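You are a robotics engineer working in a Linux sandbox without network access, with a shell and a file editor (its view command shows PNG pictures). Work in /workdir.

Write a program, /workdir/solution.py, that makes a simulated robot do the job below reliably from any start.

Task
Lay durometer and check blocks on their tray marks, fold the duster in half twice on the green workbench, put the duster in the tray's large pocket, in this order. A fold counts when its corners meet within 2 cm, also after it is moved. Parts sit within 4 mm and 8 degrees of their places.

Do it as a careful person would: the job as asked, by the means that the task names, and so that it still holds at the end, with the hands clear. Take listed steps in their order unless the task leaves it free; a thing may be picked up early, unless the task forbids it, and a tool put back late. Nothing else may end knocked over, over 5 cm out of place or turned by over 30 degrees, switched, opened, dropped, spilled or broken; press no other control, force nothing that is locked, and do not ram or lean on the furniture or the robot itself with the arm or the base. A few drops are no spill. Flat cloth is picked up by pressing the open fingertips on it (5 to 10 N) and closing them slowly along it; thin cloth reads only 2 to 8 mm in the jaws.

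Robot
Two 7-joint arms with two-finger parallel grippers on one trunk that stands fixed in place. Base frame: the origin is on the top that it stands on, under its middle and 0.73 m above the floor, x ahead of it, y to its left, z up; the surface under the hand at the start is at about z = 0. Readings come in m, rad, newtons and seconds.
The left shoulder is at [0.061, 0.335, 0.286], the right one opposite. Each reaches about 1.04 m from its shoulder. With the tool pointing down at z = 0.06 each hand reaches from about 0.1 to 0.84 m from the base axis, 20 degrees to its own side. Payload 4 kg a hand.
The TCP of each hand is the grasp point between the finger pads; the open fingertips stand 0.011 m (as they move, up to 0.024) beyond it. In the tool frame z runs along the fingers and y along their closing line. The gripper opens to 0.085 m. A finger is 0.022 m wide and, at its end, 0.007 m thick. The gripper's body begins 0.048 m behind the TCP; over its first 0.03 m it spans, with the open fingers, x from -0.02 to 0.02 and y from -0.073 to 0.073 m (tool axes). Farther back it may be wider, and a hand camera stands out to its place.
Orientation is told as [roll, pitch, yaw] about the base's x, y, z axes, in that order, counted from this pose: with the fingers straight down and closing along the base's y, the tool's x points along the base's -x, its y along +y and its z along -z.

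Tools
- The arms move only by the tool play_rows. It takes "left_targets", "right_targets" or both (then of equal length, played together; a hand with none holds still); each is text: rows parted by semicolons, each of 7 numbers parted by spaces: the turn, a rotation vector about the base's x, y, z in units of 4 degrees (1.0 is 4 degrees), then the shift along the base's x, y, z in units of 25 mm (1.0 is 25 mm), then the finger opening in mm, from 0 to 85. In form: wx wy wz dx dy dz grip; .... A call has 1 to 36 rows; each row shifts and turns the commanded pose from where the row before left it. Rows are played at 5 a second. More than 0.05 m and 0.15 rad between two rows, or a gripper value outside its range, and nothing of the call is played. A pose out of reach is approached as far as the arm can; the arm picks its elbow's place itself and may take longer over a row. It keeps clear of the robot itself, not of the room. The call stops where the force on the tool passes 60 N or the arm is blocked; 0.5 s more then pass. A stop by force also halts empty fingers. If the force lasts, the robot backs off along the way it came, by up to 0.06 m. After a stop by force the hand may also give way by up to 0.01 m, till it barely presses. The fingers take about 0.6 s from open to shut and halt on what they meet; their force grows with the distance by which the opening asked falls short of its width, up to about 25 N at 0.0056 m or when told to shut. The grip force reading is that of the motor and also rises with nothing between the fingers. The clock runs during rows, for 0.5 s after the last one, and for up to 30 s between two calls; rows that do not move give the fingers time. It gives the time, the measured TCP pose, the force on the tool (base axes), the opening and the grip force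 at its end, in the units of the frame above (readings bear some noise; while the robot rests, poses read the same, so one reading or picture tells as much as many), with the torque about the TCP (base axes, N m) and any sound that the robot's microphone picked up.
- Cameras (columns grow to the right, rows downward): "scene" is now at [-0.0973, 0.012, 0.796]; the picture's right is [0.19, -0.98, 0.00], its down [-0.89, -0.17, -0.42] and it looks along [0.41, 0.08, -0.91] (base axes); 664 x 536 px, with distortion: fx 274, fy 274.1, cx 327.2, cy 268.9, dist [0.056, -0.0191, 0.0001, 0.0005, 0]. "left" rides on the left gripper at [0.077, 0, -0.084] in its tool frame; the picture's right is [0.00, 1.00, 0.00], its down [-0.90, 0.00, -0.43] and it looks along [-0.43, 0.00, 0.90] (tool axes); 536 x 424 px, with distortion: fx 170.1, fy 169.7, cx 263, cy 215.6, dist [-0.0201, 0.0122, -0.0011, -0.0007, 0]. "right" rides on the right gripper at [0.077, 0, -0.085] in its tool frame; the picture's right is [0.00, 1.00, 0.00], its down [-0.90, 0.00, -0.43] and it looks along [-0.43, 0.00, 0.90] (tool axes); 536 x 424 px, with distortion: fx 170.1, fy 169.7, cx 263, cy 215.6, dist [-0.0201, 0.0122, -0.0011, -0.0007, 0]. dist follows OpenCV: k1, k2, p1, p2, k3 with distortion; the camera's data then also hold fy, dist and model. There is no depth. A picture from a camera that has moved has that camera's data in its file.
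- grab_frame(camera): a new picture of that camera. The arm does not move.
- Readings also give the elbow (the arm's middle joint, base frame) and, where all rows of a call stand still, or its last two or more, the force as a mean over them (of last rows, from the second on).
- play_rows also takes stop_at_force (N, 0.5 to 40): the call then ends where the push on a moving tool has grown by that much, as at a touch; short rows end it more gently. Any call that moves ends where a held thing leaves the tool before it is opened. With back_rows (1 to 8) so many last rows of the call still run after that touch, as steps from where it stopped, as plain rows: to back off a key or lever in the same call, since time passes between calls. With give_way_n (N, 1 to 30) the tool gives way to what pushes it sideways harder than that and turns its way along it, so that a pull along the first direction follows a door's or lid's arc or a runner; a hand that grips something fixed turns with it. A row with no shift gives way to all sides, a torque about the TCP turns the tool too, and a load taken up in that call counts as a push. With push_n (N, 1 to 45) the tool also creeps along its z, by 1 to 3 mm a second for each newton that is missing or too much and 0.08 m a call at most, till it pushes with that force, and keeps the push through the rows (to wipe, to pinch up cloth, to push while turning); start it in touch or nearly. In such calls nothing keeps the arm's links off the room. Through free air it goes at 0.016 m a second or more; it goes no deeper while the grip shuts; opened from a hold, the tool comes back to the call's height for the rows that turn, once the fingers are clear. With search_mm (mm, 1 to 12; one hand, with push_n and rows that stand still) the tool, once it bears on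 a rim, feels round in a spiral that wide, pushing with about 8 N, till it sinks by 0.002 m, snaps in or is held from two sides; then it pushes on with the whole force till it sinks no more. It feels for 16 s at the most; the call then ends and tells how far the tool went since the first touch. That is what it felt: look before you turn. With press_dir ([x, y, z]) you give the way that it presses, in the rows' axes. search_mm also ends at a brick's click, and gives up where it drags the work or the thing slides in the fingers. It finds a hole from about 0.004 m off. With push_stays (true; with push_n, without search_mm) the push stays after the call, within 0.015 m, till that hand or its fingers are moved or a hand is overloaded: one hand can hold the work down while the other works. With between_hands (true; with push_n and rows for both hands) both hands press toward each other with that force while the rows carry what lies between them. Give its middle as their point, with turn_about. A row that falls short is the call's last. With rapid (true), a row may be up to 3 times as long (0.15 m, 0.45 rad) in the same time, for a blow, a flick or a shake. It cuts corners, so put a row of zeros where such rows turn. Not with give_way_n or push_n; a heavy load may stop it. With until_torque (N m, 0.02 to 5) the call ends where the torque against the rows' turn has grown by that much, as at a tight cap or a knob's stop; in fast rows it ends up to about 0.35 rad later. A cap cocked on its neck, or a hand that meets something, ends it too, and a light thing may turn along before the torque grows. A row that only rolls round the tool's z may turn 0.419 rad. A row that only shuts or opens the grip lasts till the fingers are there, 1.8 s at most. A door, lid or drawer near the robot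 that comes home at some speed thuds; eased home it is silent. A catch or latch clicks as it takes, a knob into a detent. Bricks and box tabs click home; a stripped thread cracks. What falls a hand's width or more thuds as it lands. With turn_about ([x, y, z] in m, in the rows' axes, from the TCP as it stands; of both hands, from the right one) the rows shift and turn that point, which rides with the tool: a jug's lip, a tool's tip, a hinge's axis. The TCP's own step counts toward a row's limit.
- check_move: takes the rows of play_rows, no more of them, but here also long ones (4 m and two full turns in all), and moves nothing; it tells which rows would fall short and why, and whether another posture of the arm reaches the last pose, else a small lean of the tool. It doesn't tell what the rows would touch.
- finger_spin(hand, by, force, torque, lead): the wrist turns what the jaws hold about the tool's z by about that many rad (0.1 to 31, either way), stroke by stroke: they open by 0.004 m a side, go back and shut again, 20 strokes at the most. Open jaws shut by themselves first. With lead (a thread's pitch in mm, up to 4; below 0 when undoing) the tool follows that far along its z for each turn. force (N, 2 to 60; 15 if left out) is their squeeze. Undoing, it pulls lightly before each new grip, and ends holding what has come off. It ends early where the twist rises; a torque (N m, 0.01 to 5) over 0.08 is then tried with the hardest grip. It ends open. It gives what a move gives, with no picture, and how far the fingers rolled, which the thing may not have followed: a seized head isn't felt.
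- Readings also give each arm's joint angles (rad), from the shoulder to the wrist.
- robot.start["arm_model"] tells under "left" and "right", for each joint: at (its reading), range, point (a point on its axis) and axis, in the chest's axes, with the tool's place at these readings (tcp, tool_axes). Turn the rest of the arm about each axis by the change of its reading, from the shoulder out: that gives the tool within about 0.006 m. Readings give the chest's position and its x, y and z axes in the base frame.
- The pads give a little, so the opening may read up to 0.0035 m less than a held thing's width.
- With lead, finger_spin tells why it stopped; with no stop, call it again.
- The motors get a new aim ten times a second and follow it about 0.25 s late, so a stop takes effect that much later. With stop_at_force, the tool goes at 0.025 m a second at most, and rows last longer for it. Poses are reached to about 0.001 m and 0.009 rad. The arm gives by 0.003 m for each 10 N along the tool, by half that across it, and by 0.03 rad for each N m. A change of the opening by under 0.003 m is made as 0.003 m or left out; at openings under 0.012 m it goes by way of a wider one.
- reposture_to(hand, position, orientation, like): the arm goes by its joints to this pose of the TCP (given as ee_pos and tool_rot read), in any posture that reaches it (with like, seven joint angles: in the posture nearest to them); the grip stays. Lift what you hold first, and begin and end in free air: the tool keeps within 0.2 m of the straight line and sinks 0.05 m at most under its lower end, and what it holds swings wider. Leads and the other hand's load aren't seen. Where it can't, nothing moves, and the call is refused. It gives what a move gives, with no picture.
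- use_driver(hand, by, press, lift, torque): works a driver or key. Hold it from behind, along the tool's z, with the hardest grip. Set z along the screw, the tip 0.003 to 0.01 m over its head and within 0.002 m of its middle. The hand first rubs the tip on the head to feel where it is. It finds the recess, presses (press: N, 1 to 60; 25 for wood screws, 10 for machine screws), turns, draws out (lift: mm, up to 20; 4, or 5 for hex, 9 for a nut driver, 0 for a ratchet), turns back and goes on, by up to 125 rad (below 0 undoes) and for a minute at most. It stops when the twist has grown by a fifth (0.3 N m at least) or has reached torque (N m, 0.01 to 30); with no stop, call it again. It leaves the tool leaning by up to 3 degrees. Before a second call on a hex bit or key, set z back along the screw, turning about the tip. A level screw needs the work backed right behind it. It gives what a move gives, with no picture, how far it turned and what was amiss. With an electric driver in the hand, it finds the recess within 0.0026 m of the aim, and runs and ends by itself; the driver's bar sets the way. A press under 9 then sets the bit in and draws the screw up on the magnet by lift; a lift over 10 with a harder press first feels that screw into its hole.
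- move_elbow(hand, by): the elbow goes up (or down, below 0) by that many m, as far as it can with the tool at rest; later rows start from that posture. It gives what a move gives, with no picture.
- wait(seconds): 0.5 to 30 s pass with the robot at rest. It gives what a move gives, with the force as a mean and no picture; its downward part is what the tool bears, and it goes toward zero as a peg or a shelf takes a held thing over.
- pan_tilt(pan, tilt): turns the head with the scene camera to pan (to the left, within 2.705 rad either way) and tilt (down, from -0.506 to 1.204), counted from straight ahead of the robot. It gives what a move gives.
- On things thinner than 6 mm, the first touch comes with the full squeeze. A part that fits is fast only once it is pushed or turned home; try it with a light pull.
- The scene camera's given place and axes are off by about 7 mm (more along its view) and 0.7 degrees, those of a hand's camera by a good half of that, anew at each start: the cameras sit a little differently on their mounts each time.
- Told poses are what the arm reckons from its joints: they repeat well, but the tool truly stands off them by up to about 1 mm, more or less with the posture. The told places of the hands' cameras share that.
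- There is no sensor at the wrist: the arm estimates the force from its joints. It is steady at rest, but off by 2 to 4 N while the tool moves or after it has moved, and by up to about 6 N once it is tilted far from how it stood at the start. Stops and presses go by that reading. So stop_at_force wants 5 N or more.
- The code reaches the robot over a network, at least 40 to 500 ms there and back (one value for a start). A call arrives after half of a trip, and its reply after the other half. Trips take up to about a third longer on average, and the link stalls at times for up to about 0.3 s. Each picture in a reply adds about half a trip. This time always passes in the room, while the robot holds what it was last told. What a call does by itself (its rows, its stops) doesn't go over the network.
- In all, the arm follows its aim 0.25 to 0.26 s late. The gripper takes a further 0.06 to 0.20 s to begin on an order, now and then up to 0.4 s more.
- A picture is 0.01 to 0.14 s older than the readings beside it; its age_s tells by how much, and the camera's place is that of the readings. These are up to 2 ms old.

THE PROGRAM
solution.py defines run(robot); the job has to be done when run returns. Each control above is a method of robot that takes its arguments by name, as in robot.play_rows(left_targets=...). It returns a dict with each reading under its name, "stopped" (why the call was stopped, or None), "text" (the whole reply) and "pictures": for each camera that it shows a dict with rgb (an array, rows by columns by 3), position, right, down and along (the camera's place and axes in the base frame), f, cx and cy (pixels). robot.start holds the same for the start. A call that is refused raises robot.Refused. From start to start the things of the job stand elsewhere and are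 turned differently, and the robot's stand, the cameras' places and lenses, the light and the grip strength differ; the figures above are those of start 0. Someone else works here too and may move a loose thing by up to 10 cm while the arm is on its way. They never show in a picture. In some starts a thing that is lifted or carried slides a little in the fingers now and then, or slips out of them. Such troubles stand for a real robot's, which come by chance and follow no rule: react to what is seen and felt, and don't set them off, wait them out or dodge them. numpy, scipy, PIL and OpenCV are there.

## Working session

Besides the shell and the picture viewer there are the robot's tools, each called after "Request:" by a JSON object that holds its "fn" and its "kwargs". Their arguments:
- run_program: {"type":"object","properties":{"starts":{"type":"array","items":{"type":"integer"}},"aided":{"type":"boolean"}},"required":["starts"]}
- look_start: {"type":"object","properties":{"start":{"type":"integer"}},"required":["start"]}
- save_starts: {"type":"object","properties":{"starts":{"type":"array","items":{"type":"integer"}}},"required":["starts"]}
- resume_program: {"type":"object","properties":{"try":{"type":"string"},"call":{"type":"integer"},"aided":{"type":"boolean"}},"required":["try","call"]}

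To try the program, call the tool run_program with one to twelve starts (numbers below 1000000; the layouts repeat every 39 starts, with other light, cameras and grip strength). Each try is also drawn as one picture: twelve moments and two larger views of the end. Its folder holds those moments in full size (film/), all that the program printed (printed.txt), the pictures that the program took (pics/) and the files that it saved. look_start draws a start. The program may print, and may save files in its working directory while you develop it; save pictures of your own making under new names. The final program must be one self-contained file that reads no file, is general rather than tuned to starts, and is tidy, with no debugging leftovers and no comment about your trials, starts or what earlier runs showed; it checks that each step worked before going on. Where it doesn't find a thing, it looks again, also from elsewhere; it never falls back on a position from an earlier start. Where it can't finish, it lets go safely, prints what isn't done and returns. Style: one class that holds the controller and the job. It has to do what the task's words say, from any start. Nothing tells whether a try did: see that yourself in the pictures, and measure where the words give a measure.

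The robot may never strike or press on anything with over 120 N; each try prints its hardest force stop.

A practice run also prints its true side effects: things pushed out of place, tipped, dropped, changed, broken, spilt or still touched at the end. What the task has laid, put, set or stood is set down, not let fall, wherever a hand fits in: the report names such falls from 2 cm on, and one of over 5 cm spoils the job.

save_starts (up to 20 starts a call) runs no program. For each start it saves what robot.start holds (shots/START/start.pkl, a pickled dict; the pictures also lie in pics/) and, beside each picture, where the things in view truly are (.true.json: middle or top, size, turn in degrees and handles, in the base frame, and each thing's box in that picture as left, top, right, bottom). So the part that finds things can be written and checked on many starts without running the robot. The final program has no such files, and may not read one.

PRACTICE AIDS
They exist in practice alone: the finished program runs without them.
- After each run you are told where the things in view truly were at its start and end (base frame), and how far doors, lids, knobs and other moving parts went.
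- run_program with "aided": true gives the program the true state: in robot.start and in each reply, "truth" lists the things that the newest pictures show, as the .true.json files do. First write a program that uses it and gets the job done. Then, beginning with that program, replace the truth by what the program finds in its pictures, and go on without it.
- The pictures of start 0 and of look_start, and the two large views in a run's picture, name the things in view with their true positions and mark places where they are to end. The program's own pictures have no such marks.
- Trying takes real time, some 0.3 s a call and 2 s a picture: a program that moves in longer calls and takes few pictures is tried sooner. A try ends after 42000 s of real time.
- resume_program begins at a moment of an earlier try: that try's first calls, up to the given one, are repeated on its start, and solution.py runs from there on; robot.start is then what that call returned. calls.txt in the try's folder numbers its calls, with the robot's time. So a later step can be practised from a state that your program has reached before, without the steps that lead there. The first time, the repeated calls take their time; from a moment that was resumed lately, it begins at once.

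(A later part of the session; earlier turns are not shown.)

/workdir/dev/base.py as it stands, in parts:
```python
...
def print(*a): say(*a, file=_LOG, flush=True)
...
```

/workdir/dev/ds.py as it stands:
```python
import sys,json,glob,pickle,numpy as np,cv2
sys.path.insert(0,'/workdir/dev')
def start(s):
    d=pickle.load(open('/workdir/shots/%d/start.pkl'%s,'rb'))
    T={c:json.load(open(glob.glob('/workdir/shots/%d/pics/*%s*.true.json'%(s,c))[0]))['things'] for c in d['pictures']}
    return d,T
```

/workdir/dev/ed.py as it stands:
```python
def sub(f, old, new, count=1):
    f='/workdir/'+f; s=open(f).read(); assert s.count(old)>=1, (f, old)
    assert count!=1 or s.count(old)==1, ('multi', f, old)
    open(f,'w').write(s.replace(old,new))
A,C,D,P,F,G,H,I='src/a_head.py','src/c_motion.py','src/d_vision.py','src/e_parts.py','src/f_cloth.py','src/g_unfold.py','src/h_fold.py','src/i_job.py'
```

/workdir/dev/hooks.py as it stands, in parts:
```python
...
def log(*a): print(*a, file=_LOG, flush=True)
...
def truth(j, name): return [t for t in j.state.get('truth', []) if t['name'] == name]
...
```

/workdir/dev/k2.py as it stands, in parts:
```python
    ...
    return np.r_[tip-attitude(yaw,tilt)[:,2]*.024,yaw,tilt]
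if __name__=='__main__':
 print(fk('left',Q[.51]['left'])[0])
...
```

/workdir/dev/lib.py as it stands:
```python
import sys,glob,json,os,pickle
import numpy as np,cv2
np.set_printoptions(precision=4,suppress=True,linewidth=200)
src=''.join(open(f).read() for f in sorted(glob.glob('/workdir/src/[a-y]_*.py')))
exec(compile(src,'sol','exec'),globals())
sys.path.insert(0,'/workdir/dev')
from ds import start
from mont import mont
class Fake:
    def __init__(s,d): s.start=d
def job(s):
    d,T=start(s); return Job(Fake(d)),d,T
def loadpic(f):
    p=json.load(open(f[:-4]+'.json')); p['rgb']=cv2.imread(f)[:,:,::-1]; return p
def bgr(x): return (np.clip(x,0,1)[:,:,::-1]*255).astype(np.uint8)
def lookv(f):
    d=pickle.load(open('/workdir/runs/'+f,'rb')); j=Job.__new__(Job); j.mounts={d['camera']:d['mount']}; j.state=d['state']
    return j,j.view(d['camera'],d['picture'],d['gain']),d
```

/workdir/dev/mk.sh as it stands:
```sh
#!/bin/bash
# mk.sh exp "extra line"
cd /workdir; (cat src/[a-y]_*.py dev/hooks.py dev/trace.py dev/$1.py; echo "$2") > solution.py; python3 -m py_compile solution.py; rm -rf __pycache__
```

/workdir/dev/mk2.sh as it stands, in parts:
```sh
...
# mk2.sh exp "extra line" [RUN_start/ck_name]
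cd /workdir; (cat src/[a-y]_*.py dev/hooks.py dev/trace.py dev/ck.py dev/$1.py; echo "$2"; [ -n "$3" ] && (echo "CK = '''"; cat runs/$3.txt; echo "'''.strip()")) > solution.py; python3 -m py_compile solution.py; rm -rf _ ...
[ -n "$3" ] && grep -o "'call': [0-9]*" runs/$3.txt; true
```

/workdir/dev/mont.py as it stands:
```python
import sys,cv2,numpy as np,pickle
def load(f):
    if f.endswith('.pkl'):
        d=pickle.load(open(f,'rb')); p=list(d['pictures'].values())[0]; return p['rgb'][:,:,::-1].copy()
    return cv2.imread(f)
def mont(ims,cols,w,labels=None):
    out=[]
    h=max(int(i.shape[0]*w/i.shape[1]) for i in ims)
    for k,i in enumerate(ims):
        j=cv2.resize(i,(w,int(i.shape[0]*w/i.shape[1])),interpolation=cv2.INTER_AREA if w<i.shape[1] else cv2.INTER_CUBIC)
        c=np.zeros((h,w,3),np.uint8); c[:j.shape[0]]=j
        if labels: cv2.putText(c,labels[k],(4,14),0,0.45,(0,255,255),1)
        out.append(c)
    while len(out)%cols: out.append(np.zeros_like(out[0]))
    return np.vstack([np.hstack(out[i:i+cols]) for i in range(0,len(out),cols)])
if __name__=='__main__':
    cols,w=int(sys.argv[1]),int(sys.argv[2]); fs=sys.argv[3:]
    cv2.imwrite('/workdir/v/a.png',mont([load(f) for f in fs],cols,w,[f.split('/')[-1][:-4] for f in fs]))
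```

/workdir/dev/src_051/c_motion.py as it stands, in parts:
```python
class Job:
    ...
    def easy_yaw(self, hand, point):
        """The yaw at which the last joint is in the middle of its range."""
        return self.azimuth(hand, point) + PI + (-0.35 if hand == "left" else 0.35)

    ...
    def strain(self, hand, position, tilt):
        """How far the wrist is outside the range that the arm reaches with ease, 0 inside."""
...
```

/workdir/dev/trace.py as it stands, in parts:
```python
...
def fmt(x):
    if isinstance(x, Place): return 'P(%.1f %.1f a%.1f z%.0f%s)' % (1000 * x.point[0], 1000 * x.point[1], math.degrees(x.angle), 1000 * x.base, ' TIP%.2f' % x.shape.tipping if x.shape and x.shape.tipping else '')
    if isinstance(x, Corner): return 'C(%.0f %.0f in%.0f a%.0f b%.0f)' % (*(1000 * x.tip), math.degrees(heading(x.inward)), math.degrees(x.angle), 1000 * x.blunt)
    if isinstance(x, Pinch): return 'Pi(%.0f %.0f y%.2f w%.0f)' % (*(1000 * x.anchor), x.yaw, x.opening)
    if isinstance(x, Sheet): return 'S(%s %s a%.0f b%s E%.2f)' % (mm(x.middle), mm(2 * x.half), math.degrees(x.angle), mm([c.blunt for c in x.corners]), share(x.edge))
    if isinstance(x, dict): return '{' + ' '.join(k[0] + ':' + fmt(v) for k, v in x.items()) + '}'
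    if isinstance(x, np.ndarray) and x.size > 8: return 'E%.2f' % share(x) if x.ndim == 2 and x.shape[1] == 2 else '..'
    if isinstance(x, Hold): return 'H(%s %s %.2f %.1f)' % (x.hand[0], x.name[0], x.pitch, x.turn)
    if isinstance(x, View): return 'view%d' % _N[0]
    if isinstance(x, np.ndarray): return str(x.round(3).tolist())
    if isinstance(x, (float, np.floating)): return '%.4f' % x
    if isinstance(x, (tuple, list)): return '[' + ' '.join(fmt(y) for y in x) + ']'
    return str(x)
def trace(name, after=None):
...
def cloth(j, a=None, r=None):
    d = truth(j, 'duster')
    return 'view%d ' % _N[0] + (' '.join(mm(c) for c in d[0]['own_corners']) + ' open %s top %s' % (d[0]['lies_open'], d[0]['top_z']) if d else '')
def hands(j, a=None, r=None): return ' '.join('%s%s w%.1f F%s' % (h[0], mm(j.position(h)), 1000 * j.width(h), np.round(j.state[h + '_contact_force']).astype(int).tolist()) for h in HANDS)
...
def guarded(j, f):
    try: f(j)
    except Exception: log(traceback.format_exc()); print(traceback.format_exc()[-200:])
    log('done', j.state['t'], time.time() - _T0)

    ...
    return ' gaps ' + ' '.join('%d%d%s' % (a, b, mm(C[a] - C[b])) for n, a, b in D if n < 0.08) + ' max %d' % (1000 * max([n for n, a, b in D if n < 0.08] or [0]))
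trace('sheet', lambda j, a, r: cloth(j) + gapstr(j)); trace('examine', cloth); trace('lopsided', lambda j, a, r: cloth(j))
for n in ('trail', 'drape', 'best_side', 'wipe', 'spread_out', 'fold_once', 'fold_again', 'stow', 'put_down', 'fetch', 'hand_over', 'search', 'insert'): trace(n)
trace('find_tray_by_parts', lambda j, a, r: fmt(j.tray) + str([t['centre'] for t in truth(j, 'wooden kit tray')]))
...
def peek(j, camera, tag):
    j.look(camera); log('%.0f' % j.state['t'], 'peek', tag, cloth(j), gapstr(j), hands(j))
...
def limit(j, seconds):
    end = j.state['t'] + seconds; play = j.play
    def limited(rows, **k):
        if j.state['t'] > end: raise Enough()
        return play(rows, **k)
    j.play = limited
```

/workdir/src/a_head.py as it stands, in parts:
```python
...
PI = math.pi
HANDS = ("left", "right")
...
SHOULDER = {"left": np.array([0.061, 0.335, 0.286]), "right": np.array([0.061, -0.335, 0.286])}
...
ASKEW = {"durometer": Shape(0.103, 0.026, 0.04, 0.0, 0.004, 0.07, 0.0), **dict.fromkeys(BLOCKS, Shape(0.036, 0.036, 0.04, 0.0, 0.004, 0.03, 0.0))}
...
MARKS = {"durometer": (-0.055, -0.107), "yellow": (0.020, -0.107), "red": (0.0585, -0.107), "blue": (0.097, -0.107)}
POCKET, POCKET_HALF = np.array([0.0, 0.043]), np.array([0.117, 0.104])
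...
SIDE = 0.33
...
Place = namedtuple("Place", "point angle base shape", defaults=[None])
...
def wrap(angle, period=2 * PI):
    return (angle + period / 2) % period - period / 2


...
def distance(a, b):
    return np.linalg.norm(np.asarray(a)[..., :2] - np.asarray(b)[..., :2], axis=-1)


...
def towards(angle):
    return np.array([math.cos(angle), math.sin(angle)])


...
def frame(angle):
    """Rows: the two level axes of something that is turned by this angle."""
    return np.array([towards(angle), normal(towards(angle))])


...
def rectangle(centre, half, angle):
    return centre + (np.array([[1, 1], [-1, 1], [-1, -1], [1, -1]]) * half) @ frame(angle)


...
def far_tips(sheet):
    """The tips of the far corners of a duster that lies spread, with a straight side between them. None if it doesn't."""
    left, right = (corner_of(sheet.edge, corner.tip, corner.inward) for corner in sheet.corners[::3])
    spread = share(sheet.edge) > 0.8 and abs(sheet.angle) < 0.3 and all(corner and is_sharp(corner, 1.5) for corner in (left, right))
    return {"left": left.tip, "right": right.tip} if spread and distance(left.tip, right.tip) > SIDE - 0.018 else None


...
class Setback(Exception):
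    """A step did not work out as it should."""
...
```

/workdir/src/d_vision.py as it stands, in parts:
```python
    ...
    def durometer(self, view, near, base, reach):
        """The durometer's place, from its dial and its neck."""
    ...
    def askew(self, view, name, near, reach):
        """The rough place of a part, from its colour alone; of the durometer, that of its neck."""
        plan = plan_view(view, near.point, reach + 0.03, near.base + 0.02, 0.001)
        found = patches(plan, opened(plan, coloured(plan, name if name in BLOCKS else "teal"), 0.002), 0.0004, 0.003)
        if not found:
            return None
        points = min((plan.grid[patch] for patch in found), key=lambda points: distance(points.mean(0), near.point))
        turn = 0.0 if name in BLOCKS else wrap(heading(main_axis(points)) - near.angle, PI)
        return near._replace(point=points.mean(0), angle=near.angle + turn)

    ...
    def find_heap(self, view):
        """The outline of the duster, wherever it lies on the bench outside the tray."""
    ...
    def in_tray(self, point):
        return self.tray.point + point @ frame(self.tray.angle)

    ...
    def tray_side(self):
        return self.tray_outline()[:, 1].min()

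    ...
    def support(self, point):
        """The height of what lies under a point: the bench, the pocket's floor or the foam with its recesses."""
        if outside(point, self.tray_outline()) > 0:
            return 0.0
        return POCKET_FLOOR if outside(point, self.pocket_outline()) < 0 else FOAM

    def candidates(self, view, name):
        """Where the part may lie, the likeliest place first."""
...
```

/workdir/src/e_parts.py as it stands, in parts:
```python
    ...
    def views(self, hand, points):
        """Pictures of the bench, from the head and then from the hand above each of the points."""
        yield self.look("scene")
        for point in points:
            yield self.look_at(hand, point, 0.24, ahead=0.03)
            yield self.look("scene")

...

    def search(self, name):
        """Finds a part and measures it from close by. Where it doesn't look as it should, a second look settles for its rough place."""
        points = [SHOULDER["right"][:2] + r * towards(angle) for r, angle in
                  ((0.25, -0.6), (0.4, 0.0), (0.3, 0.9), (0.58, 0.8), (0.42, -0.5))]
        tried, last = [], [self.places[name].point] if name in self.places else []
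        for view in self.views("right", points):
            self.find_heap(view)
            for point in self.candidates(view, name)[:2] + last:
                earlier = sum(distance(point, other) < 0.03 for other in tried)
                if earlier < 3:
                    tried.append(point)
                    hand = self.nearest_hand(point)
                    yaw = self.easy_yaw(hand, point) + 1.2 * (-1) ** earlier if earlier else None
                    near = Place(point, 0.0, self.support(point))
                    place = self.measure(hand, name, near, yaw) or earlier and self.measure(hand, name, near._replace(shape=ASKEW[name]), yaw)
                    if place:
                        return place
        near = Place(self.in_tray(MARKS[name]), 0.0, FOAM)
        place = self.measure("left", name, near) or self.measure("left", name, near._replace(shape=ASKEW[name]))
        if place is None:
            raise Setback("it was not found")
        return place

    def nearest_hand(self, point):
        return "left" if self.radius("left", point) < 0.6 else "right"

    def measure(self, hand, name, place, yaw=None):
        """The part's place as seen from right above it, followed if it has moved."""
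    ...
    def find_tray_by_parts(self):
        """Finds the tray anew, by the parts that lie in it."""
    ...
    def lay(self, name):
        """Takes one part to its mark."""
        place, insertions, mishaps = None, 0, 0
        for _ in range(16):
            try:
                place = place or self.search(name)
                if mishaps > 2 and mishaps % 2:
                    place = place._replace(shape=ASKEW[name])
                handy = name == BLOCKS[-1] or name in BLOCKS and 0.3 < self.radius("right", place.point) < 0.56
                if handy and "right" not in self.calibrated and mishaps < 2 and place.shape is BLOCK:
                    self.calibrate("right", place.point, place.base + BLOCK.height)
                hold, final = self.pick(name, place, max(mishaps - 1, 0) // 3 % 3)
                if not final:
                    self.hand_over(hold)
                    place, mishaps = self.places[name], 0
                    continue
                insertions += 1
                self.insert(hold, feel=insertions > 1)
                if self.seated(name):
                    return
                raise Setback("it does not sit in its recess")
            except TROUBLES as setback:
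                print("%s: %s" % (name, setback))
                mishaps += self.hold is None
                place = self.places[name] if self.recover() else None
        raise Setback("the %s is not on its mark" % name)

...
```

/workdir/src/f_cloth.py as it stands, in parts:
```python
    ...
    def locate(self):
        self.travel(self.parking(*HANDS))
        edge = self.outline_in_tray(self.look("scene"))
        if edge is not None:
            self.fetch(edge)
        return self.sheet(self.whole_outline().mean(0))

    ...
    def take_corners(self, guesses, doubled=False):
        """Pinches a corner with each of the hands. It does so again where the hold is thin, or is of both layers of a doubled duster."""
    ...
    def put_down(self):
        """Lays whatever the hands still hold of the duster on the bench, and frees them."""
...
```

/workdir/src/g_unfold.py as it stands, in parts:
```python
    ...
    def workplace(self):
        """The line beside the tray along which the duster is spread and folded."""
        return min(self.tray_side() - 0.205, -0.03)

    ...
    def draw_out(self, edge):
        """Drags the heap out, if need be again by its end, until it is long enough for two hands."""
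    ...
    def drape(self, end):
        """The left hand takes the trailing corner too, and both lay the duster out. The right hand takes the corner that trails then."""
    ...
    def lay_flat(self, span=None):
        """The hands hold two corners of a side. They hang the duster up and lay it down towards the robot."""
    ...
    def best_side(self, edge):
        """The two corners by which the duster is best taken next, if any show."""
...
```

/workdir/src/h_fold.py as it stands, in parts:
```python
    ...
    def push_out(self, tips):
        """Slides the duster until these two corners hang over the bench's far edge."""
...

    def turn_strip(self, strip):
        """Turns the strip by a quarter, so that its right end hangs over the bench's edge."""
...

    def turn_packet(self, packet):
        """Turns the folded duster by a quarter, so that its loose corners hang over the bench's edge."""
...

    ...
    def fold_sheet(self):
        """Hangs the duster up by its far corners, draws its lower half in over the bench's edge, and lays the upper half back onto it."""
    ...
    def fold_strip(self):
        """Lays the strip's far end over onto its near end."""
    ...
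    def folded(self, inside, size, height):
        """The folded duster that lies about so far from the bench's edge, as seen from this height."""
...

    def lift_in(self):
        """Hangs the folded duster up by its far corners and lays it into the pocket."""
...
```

```bash
cd /workdir/dev; python3 - <<'E'
from ed import *
def cut(f, start, end):
    f='/workdir/'+f; s=open(f).read(); a=s.index(start); b=s.index(end,a) if end else len(s); open(f,'w').write(s[:a]+s[b:])
cut(P,'    def search(self, name):','    def nearest_hand')
sub(P,'''    def nearest_hand''','''    def search(self, name):
        """Finds a part and measures it from close by. If nothing looks as it should, its rough place will do."""
        points = [SHOULDER["right"][:2] + r * towards(angle) for r, angle in
                  ((0.25, -0.6), (0.4, 0.0), (0.3, 0.9), (0.58, 0.8), (0.42, -0.5))]
        tried, last = [], [self.places[name].point] if name in self.places else []
        for view in self.views("right", points):
            self.find_heap(view)
            for point in self.candidates(view, name)[:2] + last:
                earlier = sum(distance(point, other) < 0.03 for other in tried)
                if earlier < 3:
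                    tried.append(point)
                    hand = self.nearest_hand(point)
                    yaw = self.easy_yaw(hand, point) + 1.2 * (-1) ** earlier if earlier else None
                    place = self.measure(hand, name, Place(point, 0.0, self.support(point)), yaw)
                    if place:
                        return place
        mark = self.in_tray(MARKS[name])
        for point, shape in [(mark, None)] + [(point, ASKEW[name]) for point in last + [mark] + tried]:
            place = self.measure(self.nearest_hand(point), name, Place(point, 0.0, self.support(point), shape))
            if place:
                return place
        raise Setback("it was not found")

    def nearest_hand''')
sub(P,'''                if mishaps > 2 and mishaps % 2:
                    place = place._replace(shape=ASKEW[name])
''','''                rough = mishaps > 2 and mishaps % 2
                place = place._replace(shape=ASKEW[name]) if rough else place
''')
sub(P,'''max(mishaps - 1, 0) // 3 % 3''','''(mishaps // 2 - rough) % 3''')
sub(D,'''        if not found:
            return None
        points = min((plan.grid[patch] for patch in found), key=lambda points: distance(points.mean(0), near.point))
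''','''        mark = self.mark(view, name, self.in_tray(MARKS[name]), 0.02)
        found = [plan.grid[patch] for patch in found if not mark or distance(plan.grid[patch].mean(0), mark.point) > 0.008]
        if not found:
            return None
        points = min(found, key=lambda points: distance(points.mean(0), near.point))
''')
sub('dev/trace.py',"; trace('lopsided', lambda j, a, r: cloth(j))","")
sub('dev/trace.py',"('trail', 'drape', 'best_side', 'wipe', 'spread_out', 'fold_once', 'fold_again', 'stow', 'put_down', 'fetch', 'hand_over', 'search', 'insert')","('trail', 'drape', 'best_side', 'spread_out', 'fold_sheet', 'fold_strip', 'lift_in', 'put_down', 'fetch', 'hand_over', 'search', 'insert')")
sub('dev/trace.py',"""(j.pose('left')""" if False else "return 'H(%s %s %.2f %.1f)' % (x.hand[0], x.name[0], x.pitch, x.turn)","return 'H(%s %s %.2f %.1f%s)' % (x.hand[0], x.name[0], x.pitch, x.turn, ' ASKEW' if x.shape is ASKEW[x.name] else '')")
sub('dev/trace.py',"' TIP%.2f' % x.shape.tipping if x.shape and x.shape.tipping else ''","' TIP%.2f' % x.shape.tipping if x.shape and x.shape.tipping else ' ASKEW' if x.shape in ASKEW.values() else ''")
E
cat > u4.py <<'E'
def joints(j): return ' '.join('%s%s' % (h[0], np.round(j.state[h + '_joint angles'], 1).tolist()) for h in HANDS)
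trace('find_far_edge', lambda j, a, r: '%.4f %s' % (j.far_edge, [t['top'][0] + 0.35 for t in truth(j, 'green workbench')]))
for n in ('overhang', 'lower_corners'): trace(n, cloth)
trace('push_out'); trace('clamp', hands); trace('lay_on')
_corner_of = corner_of
def corner_of(*a):
    r = _corner_of(*a)
    if len(a) == 3 and traceback.extract_stack()[-2].name in ('<dictcomp>', 'lower_corners', '<genexpr>'): log('   corner', fmt(r))
    return r
_lead = Job.lead
def lead(j, *a, **k):
    _lead(j, *a, **k); log('   lead', hands(j), 'q7 %.1f %.1f' % tuple(j.state[h + '_joint angles'][6] for h in HANDS))
Job.lead = lead
_convey = Job.convey
def convey(j, *a, **k):
    _convey(j, *a, **k)
    if k.get('step') == 0.015: peek(j, 'left', 'landed')
Job.convey = convey
_away = Job.put_away
def put_away(j):
    log('PARTS DONE', j.state['t'], time.time() - _T0); limit(j, LIMIT); _away(j)
Job.put_away = put_away
def run(robot): guarded(Job(robot), lambda j: j.run())
E
cat > mock.py <<'E'
from lib import *
os.chdir('/tmp')
exec(compile(''.join(open('/workdir/dev/%s.py'%n).read() for n in ('hooks','trace','u4')),'dev','exec'),globals())
Job.look=lambda j,c: None
def poly(P):
    P=np.array(P,float); return np.vstack([np.linspace(a,b,max(2,int(distance(a,b)/0.0015)),endpoint=False) for a,b in zip(P,np.roll(P,-1,0))])
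def rect(x,y,hx,hy): return poly(rectangle(np.array([x,y]),np.array([hx,hy]),.01))
class Mock(Job):
    def setup(j,xc,yc):
        j.P={h:Job(j.robot).pose(h) for h in HANDS}; j.far_edge=xc+.35; j.bench=rectangle(np.array([xc,yc]),np.array([.35,.55]),0); j.tray=Place(np.array([xc+.14,yc+.262]),PI/2,0)
        j.shape=poly(rectangle(np.array([xc+.12,yc-.1]),.09,.3)); j.rep={}; j.stage=''; j.state['stopped']=None; j.w=.0019; j.rows=0; j.taut=.26; j.next=[]
    def pose(j,h): return j.P[h].copy()
    def position(j,h): return j.P[h][:3].copy()
    def width(j,h): return max(j.w,j.grip[h]/1000)
    def raise_elbow(j,h): pass
    def look(j,c): return None
    def outline(j,*a): return j.shape
    def outline_in_tray(j,*a): return poly(rectangle(j.in_tray(POCKET),.08,0)) if j.stage in('stow','fetch') else None
    def part(j,v,n,near): return near
    def note(j,h,p,yaw,t):
        r=j.rep.setdefault(j.stage,{}).setdefault(h[0],[0,0,0,9]); r[:3]=max(r[0],np.linalg.norm(t)),max(r[1],j.strain(h,p,t)),max(r[2],abs(yaw-j.easy_yaw(h,p)))
    def move(j,paths,**o):
        for h,path in paths.items():
            for p,y,_,t in path if isinstance(path,list) else [path]:
                if p is not None and t is not None: j.note(h,p,j.P[h][3] if y is None else y,t)
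        return Job.move(j,paths,**o)
    def play(j,rows,**o):
        n=len(next(iter(rows.values()))); j.rows+=n+3
        for h,R in rows.items():
            R=np.array(R); assert np.linalg.norm(R[:,3:6],axis=1).max()<=2 and np.linalg.norm(R[:,:3],axis=1).max()*4<=8.59,(j.stage,R)
            j.P[h]=j.aim[h].copy()
        return True
    def tauten(j,most): return Job.tauten(j,min(most,j.taut))
    def clamp(j,w):
        r=Job.clamp(j,w)
        if j.next: j.shape=j.next.pop(0)
        return r
def script(j):
    j.stage='trail'; e=j.locate(); p=np.array([.36,max(min(j.tray_side()+.02,.12)-.5,-.42)])
    j.shape=poly([p,p+(.1,.17),p+(0,.30),p+(-.1,.17)]); j.taut=.33
    end=j.draw_out(e.edge)
    oe=j.over_edge
    def over(y,span,length):
        j.shape=nxt(y,span); return oe(y,span,length)
    j.over_edge=over
    nxt=lambda y,span: poly([(.22,y+.2),(.48,y+.02),(.28,y-.2)])
    j.stage='drape'; j.drape(end)
    near=min(j.far_edge-.33,.25)
    nxt=lambda y,span: poly(rectangle(np.array([near+.13,y]),np.array([.165,.165]),.02))
    j.stage='flat'; s=j.lay_flat(); side=j.best_side(s.edge)
    j.stage='again'; j.take_corners(side); s=j.lay_flat(.25)
    e,y=j.far_edge,j.workplace()
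    j.stage='out'; j.push_out(far_tips(s))
    j.stage='f1'; j.shape=rect(e+.032-.165,y,.165,.165); j.next=[rect(e-.035-.0825,y,.0825,.165)]; j.fold_sheet()
    j.stage='turn'; j.turn_strip(j.folded(.12,(SIDE/2,SIDE),.2))
    j.stage='f2'; j.shape=rect(e+.032-.165,y,.165,.0825); j.next=[rect(e-.22,y,.0825,.0825)]; j.fold_strip(); j.find_tray_by_parts()
    j.stage='turn2'; j.turn_packet(j.folded(.22,(SIDE/2,SIDE/2),.15))
    j.stage='stow'; j.shape=rect(e+.032-.0825,y,.0825,.0825); j.lift_in(); j.stage='fetch'; j.locate(); j.stage='end'; j.put_down(); j.grip['left']=0; j.put_down(); j.grip={h:0 for h in HANDS}; j.put_down()
if __name__=='__main__':
  for xc,yc in [(.17,.133),(.27,.133),(.27,-.117),(.17,-.117),(.22,-.167)]:
    d,T=start(0); j=Mock(Fake(d)); j.setup(xc,yc); script(j)
    print(xc,yc,'t',j.rows/5)
    print('   ',' | '.join(k+' '+' '.join('%s:%.2f%s/%.1f'%(h,r[0],'!%.3f'%r[1] if r[1]>.002 else '',r[2]) for h,r in v.items()) for k,v in j.rep.items()))
E
python3 mock.py
```

```text
0.17 0.133 t 261.6
    trail r:0.20/1.9 | drape l:0.00/1.4 r:0.00/1.1 | flat l:0.00/1.6 r:0.12/1.7 | again l:0.00/1.6 r:0.12/1.7 | out l:0.00/1.0 r:0.00/0.8 | f1 l:1.05/0.8 r:1.05/0.8 | turn r:0.00/1.7 l:0.00/2.2 | f2 l:1.05/2.2 r:1.05/1.7 | turn2 r:0.00/1.4 | stow l:1.05/1.8 r:1.05/1.4 | fetch l:0.02/1.3 r:0.00/1.4 | end l:0.00/2.5 r:0.00/2.5
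0.27 0.133 t 262.6
    trail r:0.20/1.7 | drape l:0.18/1.4 r:0.02/1.0 | flat l:0.22/1.6 r:0.16/1.7 | again l:0.22/1.6 r:0.16/1.7 | out l:0.00/0.9 r:0.00/0.8 | f1 l:1.05/0.7 r:1.05/0.8 | turn r:0.00/1.6 l:0.00/2.0 | f2 l:1.05/2.0 r:1.05/1.9 | turn2 r:0.00/1.2 | stow l:1.05/1.5 r:1.05/1.3 | fetch l:0.00/1.3 r:0.00/1.3 | end l:0.00/2.5 r:0.00/2.3
0.27 -0.117 t 264.4
    trail r:0.10/1.2 | drape l:0.34/1.5 r:0.02/1.3 | flat l:0.42/1.5 r:0.22/2.0 | again l:0.42/1.4 r:0.22/2.0 | out l:0.00/1.1 r:0.00/0.4 | f1 l:1.05/0.9 r:1.05/1.1 | turn r:0.00/1.2 l:0.00/2.2 | f2 l:1.05/2.2 r:1.05/2.4 | turn2 r:0.00/0.8 | stow l:1.05/1.1 r:1.05/1.1 | fetch l:0.14/1.5 r:0.00/1.0 | end l:0.00/2.9 r:0.00/1.6
0.17 -0.117 t 263.8
    trail r:0.10/1.2 | drape l:0.10/1.6 r:0.02/1.4 | flat l:0.18/1.6 r:0.44/2.0 | again l:0.18/1.3 r:0.44/2.0 | out l:0.00/1.2 r:0.00/0.4 | f1 l:1.05/1.0 r:1.05/1.1 | turn r:0.00/1.3 l:0.00/2.4 | f2 l:1.05/2.3 r:1.05/2.3 | turn2 r:0.00/1.0 | stow l:1.05/1.1 r:1.05/1.2 | fetch l:0.14/1.5 r:0.00/1.2 | end l:0.00/2.9 r:0.00/1.6
0.22 -0.167 t 263.6
    trail r:0.08/1.3 | drape l:0.30/1.5 r:0.00/1.4 | flat l:0.38/1.5 r:0.26/2.1 | again l:0.38/1.3 r:0.26/2.1 | out l:0.00/1.2 r:0.00/0.3 | f1 l:1.05/1.0 r:1.05/1.3 | turn r:0.00/1.1 l:0.00/2.3 | f2 l:1.05/2.3 r:1.05/2.5 | turn2 r:0.00/0.9 | stow l:1.05/1.1 r:1.05/1.1 | fetch l:0.28/1.5 r:0.00/1.0 | end l:0.10/2.9 r:0.00/1.3
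```

```bash
cd /workdir/dev; cat > t_duro2.py <<'E'
from lib import *
import glob,re
bad=0;n=0;E=[]
for r in sorted(glob.glob('/workdir/runs/046_start*'))+sorted(glob.glob('/workdir/runs/042_start1*')):
  log=open(r+'/log.txt').read()
  for m in list(re.finditer(r'part \[view(\d+) durometer (?:P\(|\[)(-?[\d.]+),? (-?[\d.]+)',log))[:14]:
    f=r[14:]+'/look_%03d.pkl'%int(m[1]); j,v,d=lookv(f); T=[t for t in d['truth'] if 'duro' in t['name']]
    if not T: continue
    t=T[0]; near=np.array([float(m[2]),float(m[3])]); near=near/1000 if abs(near).max()>2 else near
    base=0.011 if t['centre'][2]>0.02 and t['tilt']<3 else 0.0
    p=j.durometer(v,near,base,0.12); n+=1
    e=None if p is None else 1000*distance(p.point,t['centre'])
    if e is None or e>10:
        j.tray=Place(np.array([9.,9.]),0,0); a=j.askew(v,'durometer',Place(near,0.,0.,ASKEW['durometer']),.06)
        print(f,e,'dist',round(distance(near,t['centre']),3),'tilt',t['tilt'],'askew',a and ((1000*frame(math.radians(t['yaw']))@(a.point-t['centre'][:2])).round(),round(math.degrees(wrap(a.angle-math.radians(t['yaw']),PI)))))
print(n)
E
python3 t_duro2.py
```

```text
046_start43/look_012.pkl None dist 0.15 tilt 0 askew None
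046_start43/look_015.pkl None dist 0.151 tilt 0 askew None
046_start43/look_018.pkl None dist 0.151 tilt 0 askew None
046_start43/look_021.pkl None dist 0.151 tilt 0 askew None
046_start43/look_031.pkl None dist 0.159 tilt 0 askew None
046_start56/look_008.pkl None dist 0.036 tilt 0 askew (array([19., -3.]), 1)
046_start58/look_011.pkl None dist 0.01 tilt 14 askew (array([20., -0.]), -2)
046_start58/look_014.pkl None dist 0.01 tilt 14 askew (array([19.,  0.]), 0)
046_start58/look_017.pkl None dist 0.003 tilt 14 askew (array([20.,  0.]), 1)
046_start58/look_019.pkl None dist 0.009 tilt 14 askew (array([20.,  0.]), -1)
046_start58/look_025.pkl None dist 0.056 tilt 14 askew (array([18.,  1.]), -1)
046_start58/look_027.pkl None dist 0.372 tilt 14 askew None
046_start58/look_029.pkl None dist 0.01 tilt 14 askew (array([19.,  0.]), 0)
046_start58/look_030.pkl None dist 0.532 tilt 14 askew None
046_start58/look_034.pkl None dist 0.01 tilt 14 askew (array([20., -0.]), 1)
046_start58/look_037.pkl None dist 0.01 tilt 14 askew (array([20.,  1.]), -1)
117
```

```bash
cd /workdir; dev/mk.sh u4 "LIMIT = 450"
```

```text
(no output)
```

Request:
{"fn": "run_program", "kwargs": {"starts": [81,86,114,43,58,40], "aided": true}}

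```text
start 81: the program ran to its end; ended at 508 s after 236 calls; force stops 0; side effects: none; picture: runs/052_start81/film.png
truly, at the start (base frame, m): dial durometer middle [0.494, -0.393, 0.012], turned -132.0 degrees; check block middle [0.257, -0.625, 0.01], turned -8.0 degrees; check block middle [0.347, -0.488, 0.01], turned 139.0 degrees; check block middle [0.265, -0.446, 0.01], turned 168.0 degrees; duster middle [0.347, -0.229, 0.022], its own corners [[0.438, -0.24, 0.014], [0.325, -0.144, 0.001], [0.362, -0.191, 0.05], [0.364, -0.315, 0.001]], 24% lying open; green workbench top [0.27, -0.117, 0.0], turned 90.0 degrees; tray's large pocket top [0.367, 0.145, 0.008], turned 90.0 degrees; wooden kit tray middle [0.41, 0.145, 0.015], turned 90.0 degrees
truly, at the end (base frame, m): dial durometer middle [0.518, 0.09, 0.023], turned 89.0 degrees; check block middle [0.517, 0.166, 0.021], turned 90.0 degrees; check block middle [0.517, 0.204, 0.021], turned 90.0 degrees; check block middle [0.517, 0.241, 0.021], turned 90.0 degrees; duster middle [0.391, 0.152, 0.014], its own corners [[0.464, 0.22, 0.013], [0.455, 0.22, 0.011], [0.462, 0.219, 0.01], [0.466, 0.226, 0.009]], 24% lying open; green workbench top [0.27, -0.117, 0.0], turned 90.0 degrees; tray's large pocket top [0.367, 0.145, 0.008], turned 90.0 degrees; wooden kit tray middle [0.41, 0.145, 0.015], turned 90.0 degrees
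truly, parts that move: stapler arm turns from 0 (shut) to 9 (open) degrees: -0 at the start, -0 to -0 on the way, -0 at the end

start 86: the program ran to its end; ended at 679 s after 354 calls; force stops 0; side effects: hk cloth is still touched; picture: runs/052_start86/film.png
truly, at the start (base frame, m): dial durometer middle [0.414, -0.071, 0.012], turned -19.0 degrees; check block middle [0.142, -0.119, 0.01], turned -116.0 degrees; check block middle [0.343, -0.361, 0.01], turned -8.0 degrees; check block middle [0.326, -0.256, 0.01], turned 65.0 degrees; duster middle [0.306, 0.076, 0.019], its own corners [[0.373, 0.022, 0.011], [0.369, 0.17, 0.022], [0.337, 0.142, 0.01], [0.275, -0.035, 0.001]], 27% lying open; green workbench top [0.17, 0.133, 0.0], turned 90.0 degrees; tray's large pocket top [0.267, 0.395, 0.008], turned 90.0 degrees; wooden kit tray middle [0.31, 0.395, 0.015], turned 90.0 degrees
truly, at the end (base frame, m): dial durometer middle [0.418, 0.339, 0.023], turned 90.0 degrees; check block middle [0.417, 0.415, 0.021], turned 90.0 degrees; check block middle [0.417, 0.454, 0.021], turned 90.0 degrees; check block middle [0.417, 0.491, 0.021], turned 91.0 degrees; duster middle [0.558, -0.03, 0.222], its own corners [[0.549, -0.198, 0.078], [0.596, 0.107, 0.08], [0.559, 0.131, 0.305], [0.582, -0.173, 0.308]], 15% lying open; green workbench top [0.17, 0.133, 0.0], turned 90.0 degrees; tray's large pocket top [0.267, 0.395, 0.008], turned 90.0 degrees
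truly, parts that move: stapler arm turns from 0 (shut) to 9 (open) degrees: -0 at the start, -0 to -0 on the way, -0 at the end
yellow: it does not go into its recess
red: the fingers missed it
red: it does not go into its recess
blue: it is not in the fingers
duster: its near end does not lie flat
duster: no other corner shows
duster: it is not in sight
 hand in paths)
           ~~~~~~~~~^^^^^^^^^^^^^^^^^
  File "solution.py", line 1682, in limited
    if j.state['t'] > end: raise Enough()
                           ^^^^^^^^^^^^^^
<run_path>.Enough

start 114: the program ran to its end; ended at 728 s after 324 calls; force stops 0; side effects: hk cloth is still touched; picture: runs/052_start114/film.png
truly, at the start (base frame, m): dial durometer middle [0.44, -0.648, 0.012], turned -4.0 degrees; check block middle [0.186, -0.476, 0.01], turned -151.0 degrees; check block middle [0.471, -0.423, 0.01], turned -166.0 degrees; check block middle [0.394, -0.47, 0.01], turned -53.0 degrees; duster middle [0.351, -0.303, 0.02], its own corners [[0.441, -0.325, 0.016], [0.369, -0.231, 0.001], [0.379, -0.225, 0.001], [0.302, -0.401, 0.001]], 24% lying open; green workbench top [0.22, -0.167, 0.0], turned 90.0 degrees; tray's large pocket top [0.317, 0.095, 0.008], turned 90.0 degrees; wooden kit tray middle [0.36, 0.095, 0.015], turned 90.0 degrees
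truly, at the end (base frame, m): dial durometer middle [0.468, 0.04, 0.023], turned 89.0 degrees; check block middle [0.467, 0.115, 0.021], turned 90.0 degrees; check block middle [0.466, 0.154, 0.021], turned 90.0 degrees; check block middle [0.467, 0.191, 0.021], turned 90.0 degrees; duster middle [0.384, -0.3, 0.011], its own corners [[0.346, -0.166, 0.001], [0.36, -0.13, 0.001], [0.274, -0.311, 0.001], [0.384, -0.43, 0.001]], 35% lying open; green workbench top [0.22, -0.167, 0.0], turned 90.0 degrees; tray's large pocket top [0.317, 0.095, 0.008], turned 90.0 degrees; wooden kit tray middle [0.36, 0.095, 0.015], turned 90.0 degrees
truly, parts that move: stapler arm turns from 0 (shut) to 9 (open) degrees: -0 at the start, -0 to -0 on the way, -0 at the end
durometer: it is not in the fingers
duster: it does not draw out
duster: its near end does not lie flat
 hand in paths)
           ~~~~~~~~~^^^^^^^^^^^^^^^^^
  File "solution.py", line 1682, in limited
    if j.state['t'] > end: raise Enough()
                           ^^^^^^^^^^^^^^
<run_path>.Enough

start 43: the program ran to its end; ended at 612 s after 366 calls; force stops 0; side effects: none; picture: runs/052_start43/film.png
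truly, at the start (base frame, m): dial durometer middle [0.403, -0.268, 0.012], turned 8.0 degrees; check block middle [0.3, -0.376, 0.01], turned -178.0 degrees; check block middle [0.396, -0.467, 0.01], turned -98.0 degrees; check block middle [0.167, -0.357, 0.01], turned 100.0 degrees; duster middle [0.303, -0.104, 0.02], its own corners [[0.389, -0.113, 0.023], [0.359, -0.02, 0.017], [0.257, 0.027, 0.002], [0.288, -0.201, 0.001]], 32% lying open; green workbench top [0.17, -0.017, 0.0], turned 90.0 degrees; tray's large pocket top [0.267, 0.245, 0.008], turned 90.0 degrees; wooden kit tray middle [0.31, 0.245, 0.015], turned 90.0 degrees
truly, at the end (base frame, m): dial durometer middle [0.418, 0.19, 0.023], turned 89.0 degrees; check block middle [0.46, -0.03, 0.01], turned -180.0 degrees; check block middle [0.396, -0.467, 0.01], turned -98.0 degrees; check block middle [0.167, -0.357, 0.01], turned 100.0 degrees; duster middle [0.303, -0.104, 0.02], its own corners [[0.389, -0.113, 0.023], [0.359, -0.02, 0.017], [0.257, 0.027, 0.002], [0.288, -0.201, 0.001]], 32% lying open; green workbench top [0.17, -0.017, 0.0], turned 90.0 degrees; tray's large pocket top [0.267, 0.245, 0.008], turned 90.0 degrees; wooden kit tray middle [0.31, 0.245, 0.015], turned 90.0 degrees
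yellow: it was lost from sight
yellow: it was not found
yellow: it was lost from sight
yellow: it was lost from sight
yellow: it was lost from sight
yellow: it was lost from sight
yellow: it was lost from sight
yellow: it was lost from sight
yellow: it was lost from sight
yellow: it was lost from sight
yellow: the fingers missed it
yellow: it was lost from sight
yellow: it was lost from sight
yellow: it was lost from sight
yellow: the fingers missed it
Not done: laying the parts on their marks; folding the duster and putting it into the pocket (the yellow is not on its mark)

start 58: the program ran to its end; ended at 628 s after 320 calls; force stops 0; side effects: hk cloth is still touched; picture: runs/052_start58/film.png
truly, at the start (base frame, m): dial durometer middle [0.439, -0.252, 0.012], turned 132.0 degrees; check block middle [0.458, -0.131, 0.01], turned 39.0 degrees; check block middle [0.434, -0.353, 0.01], turned -68.0 degrees; check block middle [0.311, -0.282, 0.01], turned 52.0 degrees; duster middle [0.263, -0.015, 0.021], its own corners [[0.334, -0.056, 0.029], [0.305, 0.046, 0.001], [0.306, 0.067, 0.001], [0.232, -0.103, 0.001]], 22% lying open; green workbench top [0.22, 0.083, 0.0], turned 90.0 degrees; tray's large pocket top [0.317, 0.345, 0.008], turned 90.0 degrees; wooden kit tray middle [0.36, 0.345, 0.015], turned 90.0 degrees
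truly, at the end (base frame, m): dial durometer middle [0.468, 0.289, 0.023], turned 90.0 degrees; check block middle [0.467, 0.365, 0.021], turned 90.0 degrees; check block middle [0.468, 0.403, 0.021], turned 90.0 degrees; check block middle [0.467, 0.442, 0.021], turned 90.0 degrees; duster middle [0.604, -0.029, 0.201], its own corners [[0.612, -0.183, 0.347], [0.585, -0.184, 0.053], [0.579, 0.131, 0.044], [0.612, 0.111, 0.349]], 12% lying open; green workbench top [0.22, 0.083, 0.0], turned 90.0 degrees; tray's large pocket top [0.317, 0.345, 0.008], turned 90.0 degrees
duster: its lower corners do not lie flat
duster: its corners were not caught
duster: it is not in sight
 hand in paths)
           ~~~~~~~~~^^^^^^^^^^^^^^^^^
  File "solution.py", line 1682, in limited
    if j.state['t'] > end: raise Enough()
                           ^^^^^^^^^^^^^^
<run_path>.Enough

start 40: the program ran to its end; ended at 938 s after 493 calls; force stops 0; side effects: hk cloth is still touched; picture: runs/052_start40/film.png
truly, at the start (base frame, m): dial durometer middle [0.224, -0.268, 0.012], turned -125.0 degrees; check block middle [0.483, -0.281, 0.01], turned 13.0 degrees; check block middle [0.556, -0.268, 0.01], turned -35.0 degrees; check block middle [0.372, -0.202, 0.01], turned 148.0 degrees; duster middle [0.405, -0.043, 0.018], its own corners [[0.502, -0.046, 0.021], [0.406, 0.041, 0.001], [0.3, 0.073, 0.001], [0.411, -0.181, 0.001]], 36% lying open; green workbench top [0.27, 0.083, 0.0], turned 90.0 degrees; tray's large pocket top [0.367, 0.345, 0.008], turned 90.0 degrees; wooden kit tray middle [0.41, 0.345, 0.015], turned 90.0 degrees
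truly, at the end (base frame, m): dial durometer middle [0.518, 0.291, 0.023], turned 89.0 degrees; check block middle [0.517, 0.365, 0.021], turned 90.0 degrees; check block middle [0.517, 0.403, 0.021], turned 90.0 degrees; check block middle [0.517, 0.441, 0.021], turned 90.0 degrees; duster middle [0.661, -0.038, 0.217], its own corners [[0.668, 0.134, 0.329], [0.681, -0.16, 0.323], [0.646, -0.209, 0.074], [0.649, 0.105, 0.062]], 11% lying open; green workbench top [0.27, 0.083, 0.0], turned 90.0 degrees; tray's large pocket top [0.367, 0.345, 0.008], turned 90.0 degrees
truly, parts that move: stapler arm turns from 0 (shut) to 9 (open) degrees: -0 at the start, -0 to -0 on the way, -0 at the end
yellow: it is not in the fingers
yellow: the fingers missed it
yellow: the fingers missed it
yellow: the fingers missed it
red: it is not in the fingers
red: the fingers missed it
blue: it is not in the fingers
duster: its corners were not caught
duster: its lower corners do not lie flat
 hand in paths)
           ~~~~~~~~~^^^^^^^^^^^^^^^^^
  File "solution.py", line 1682, in limited
    if j.state['t'] > end: raise Enough()
                           ^^^^^^^^^^^^^^
<run_path>.Enough
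```

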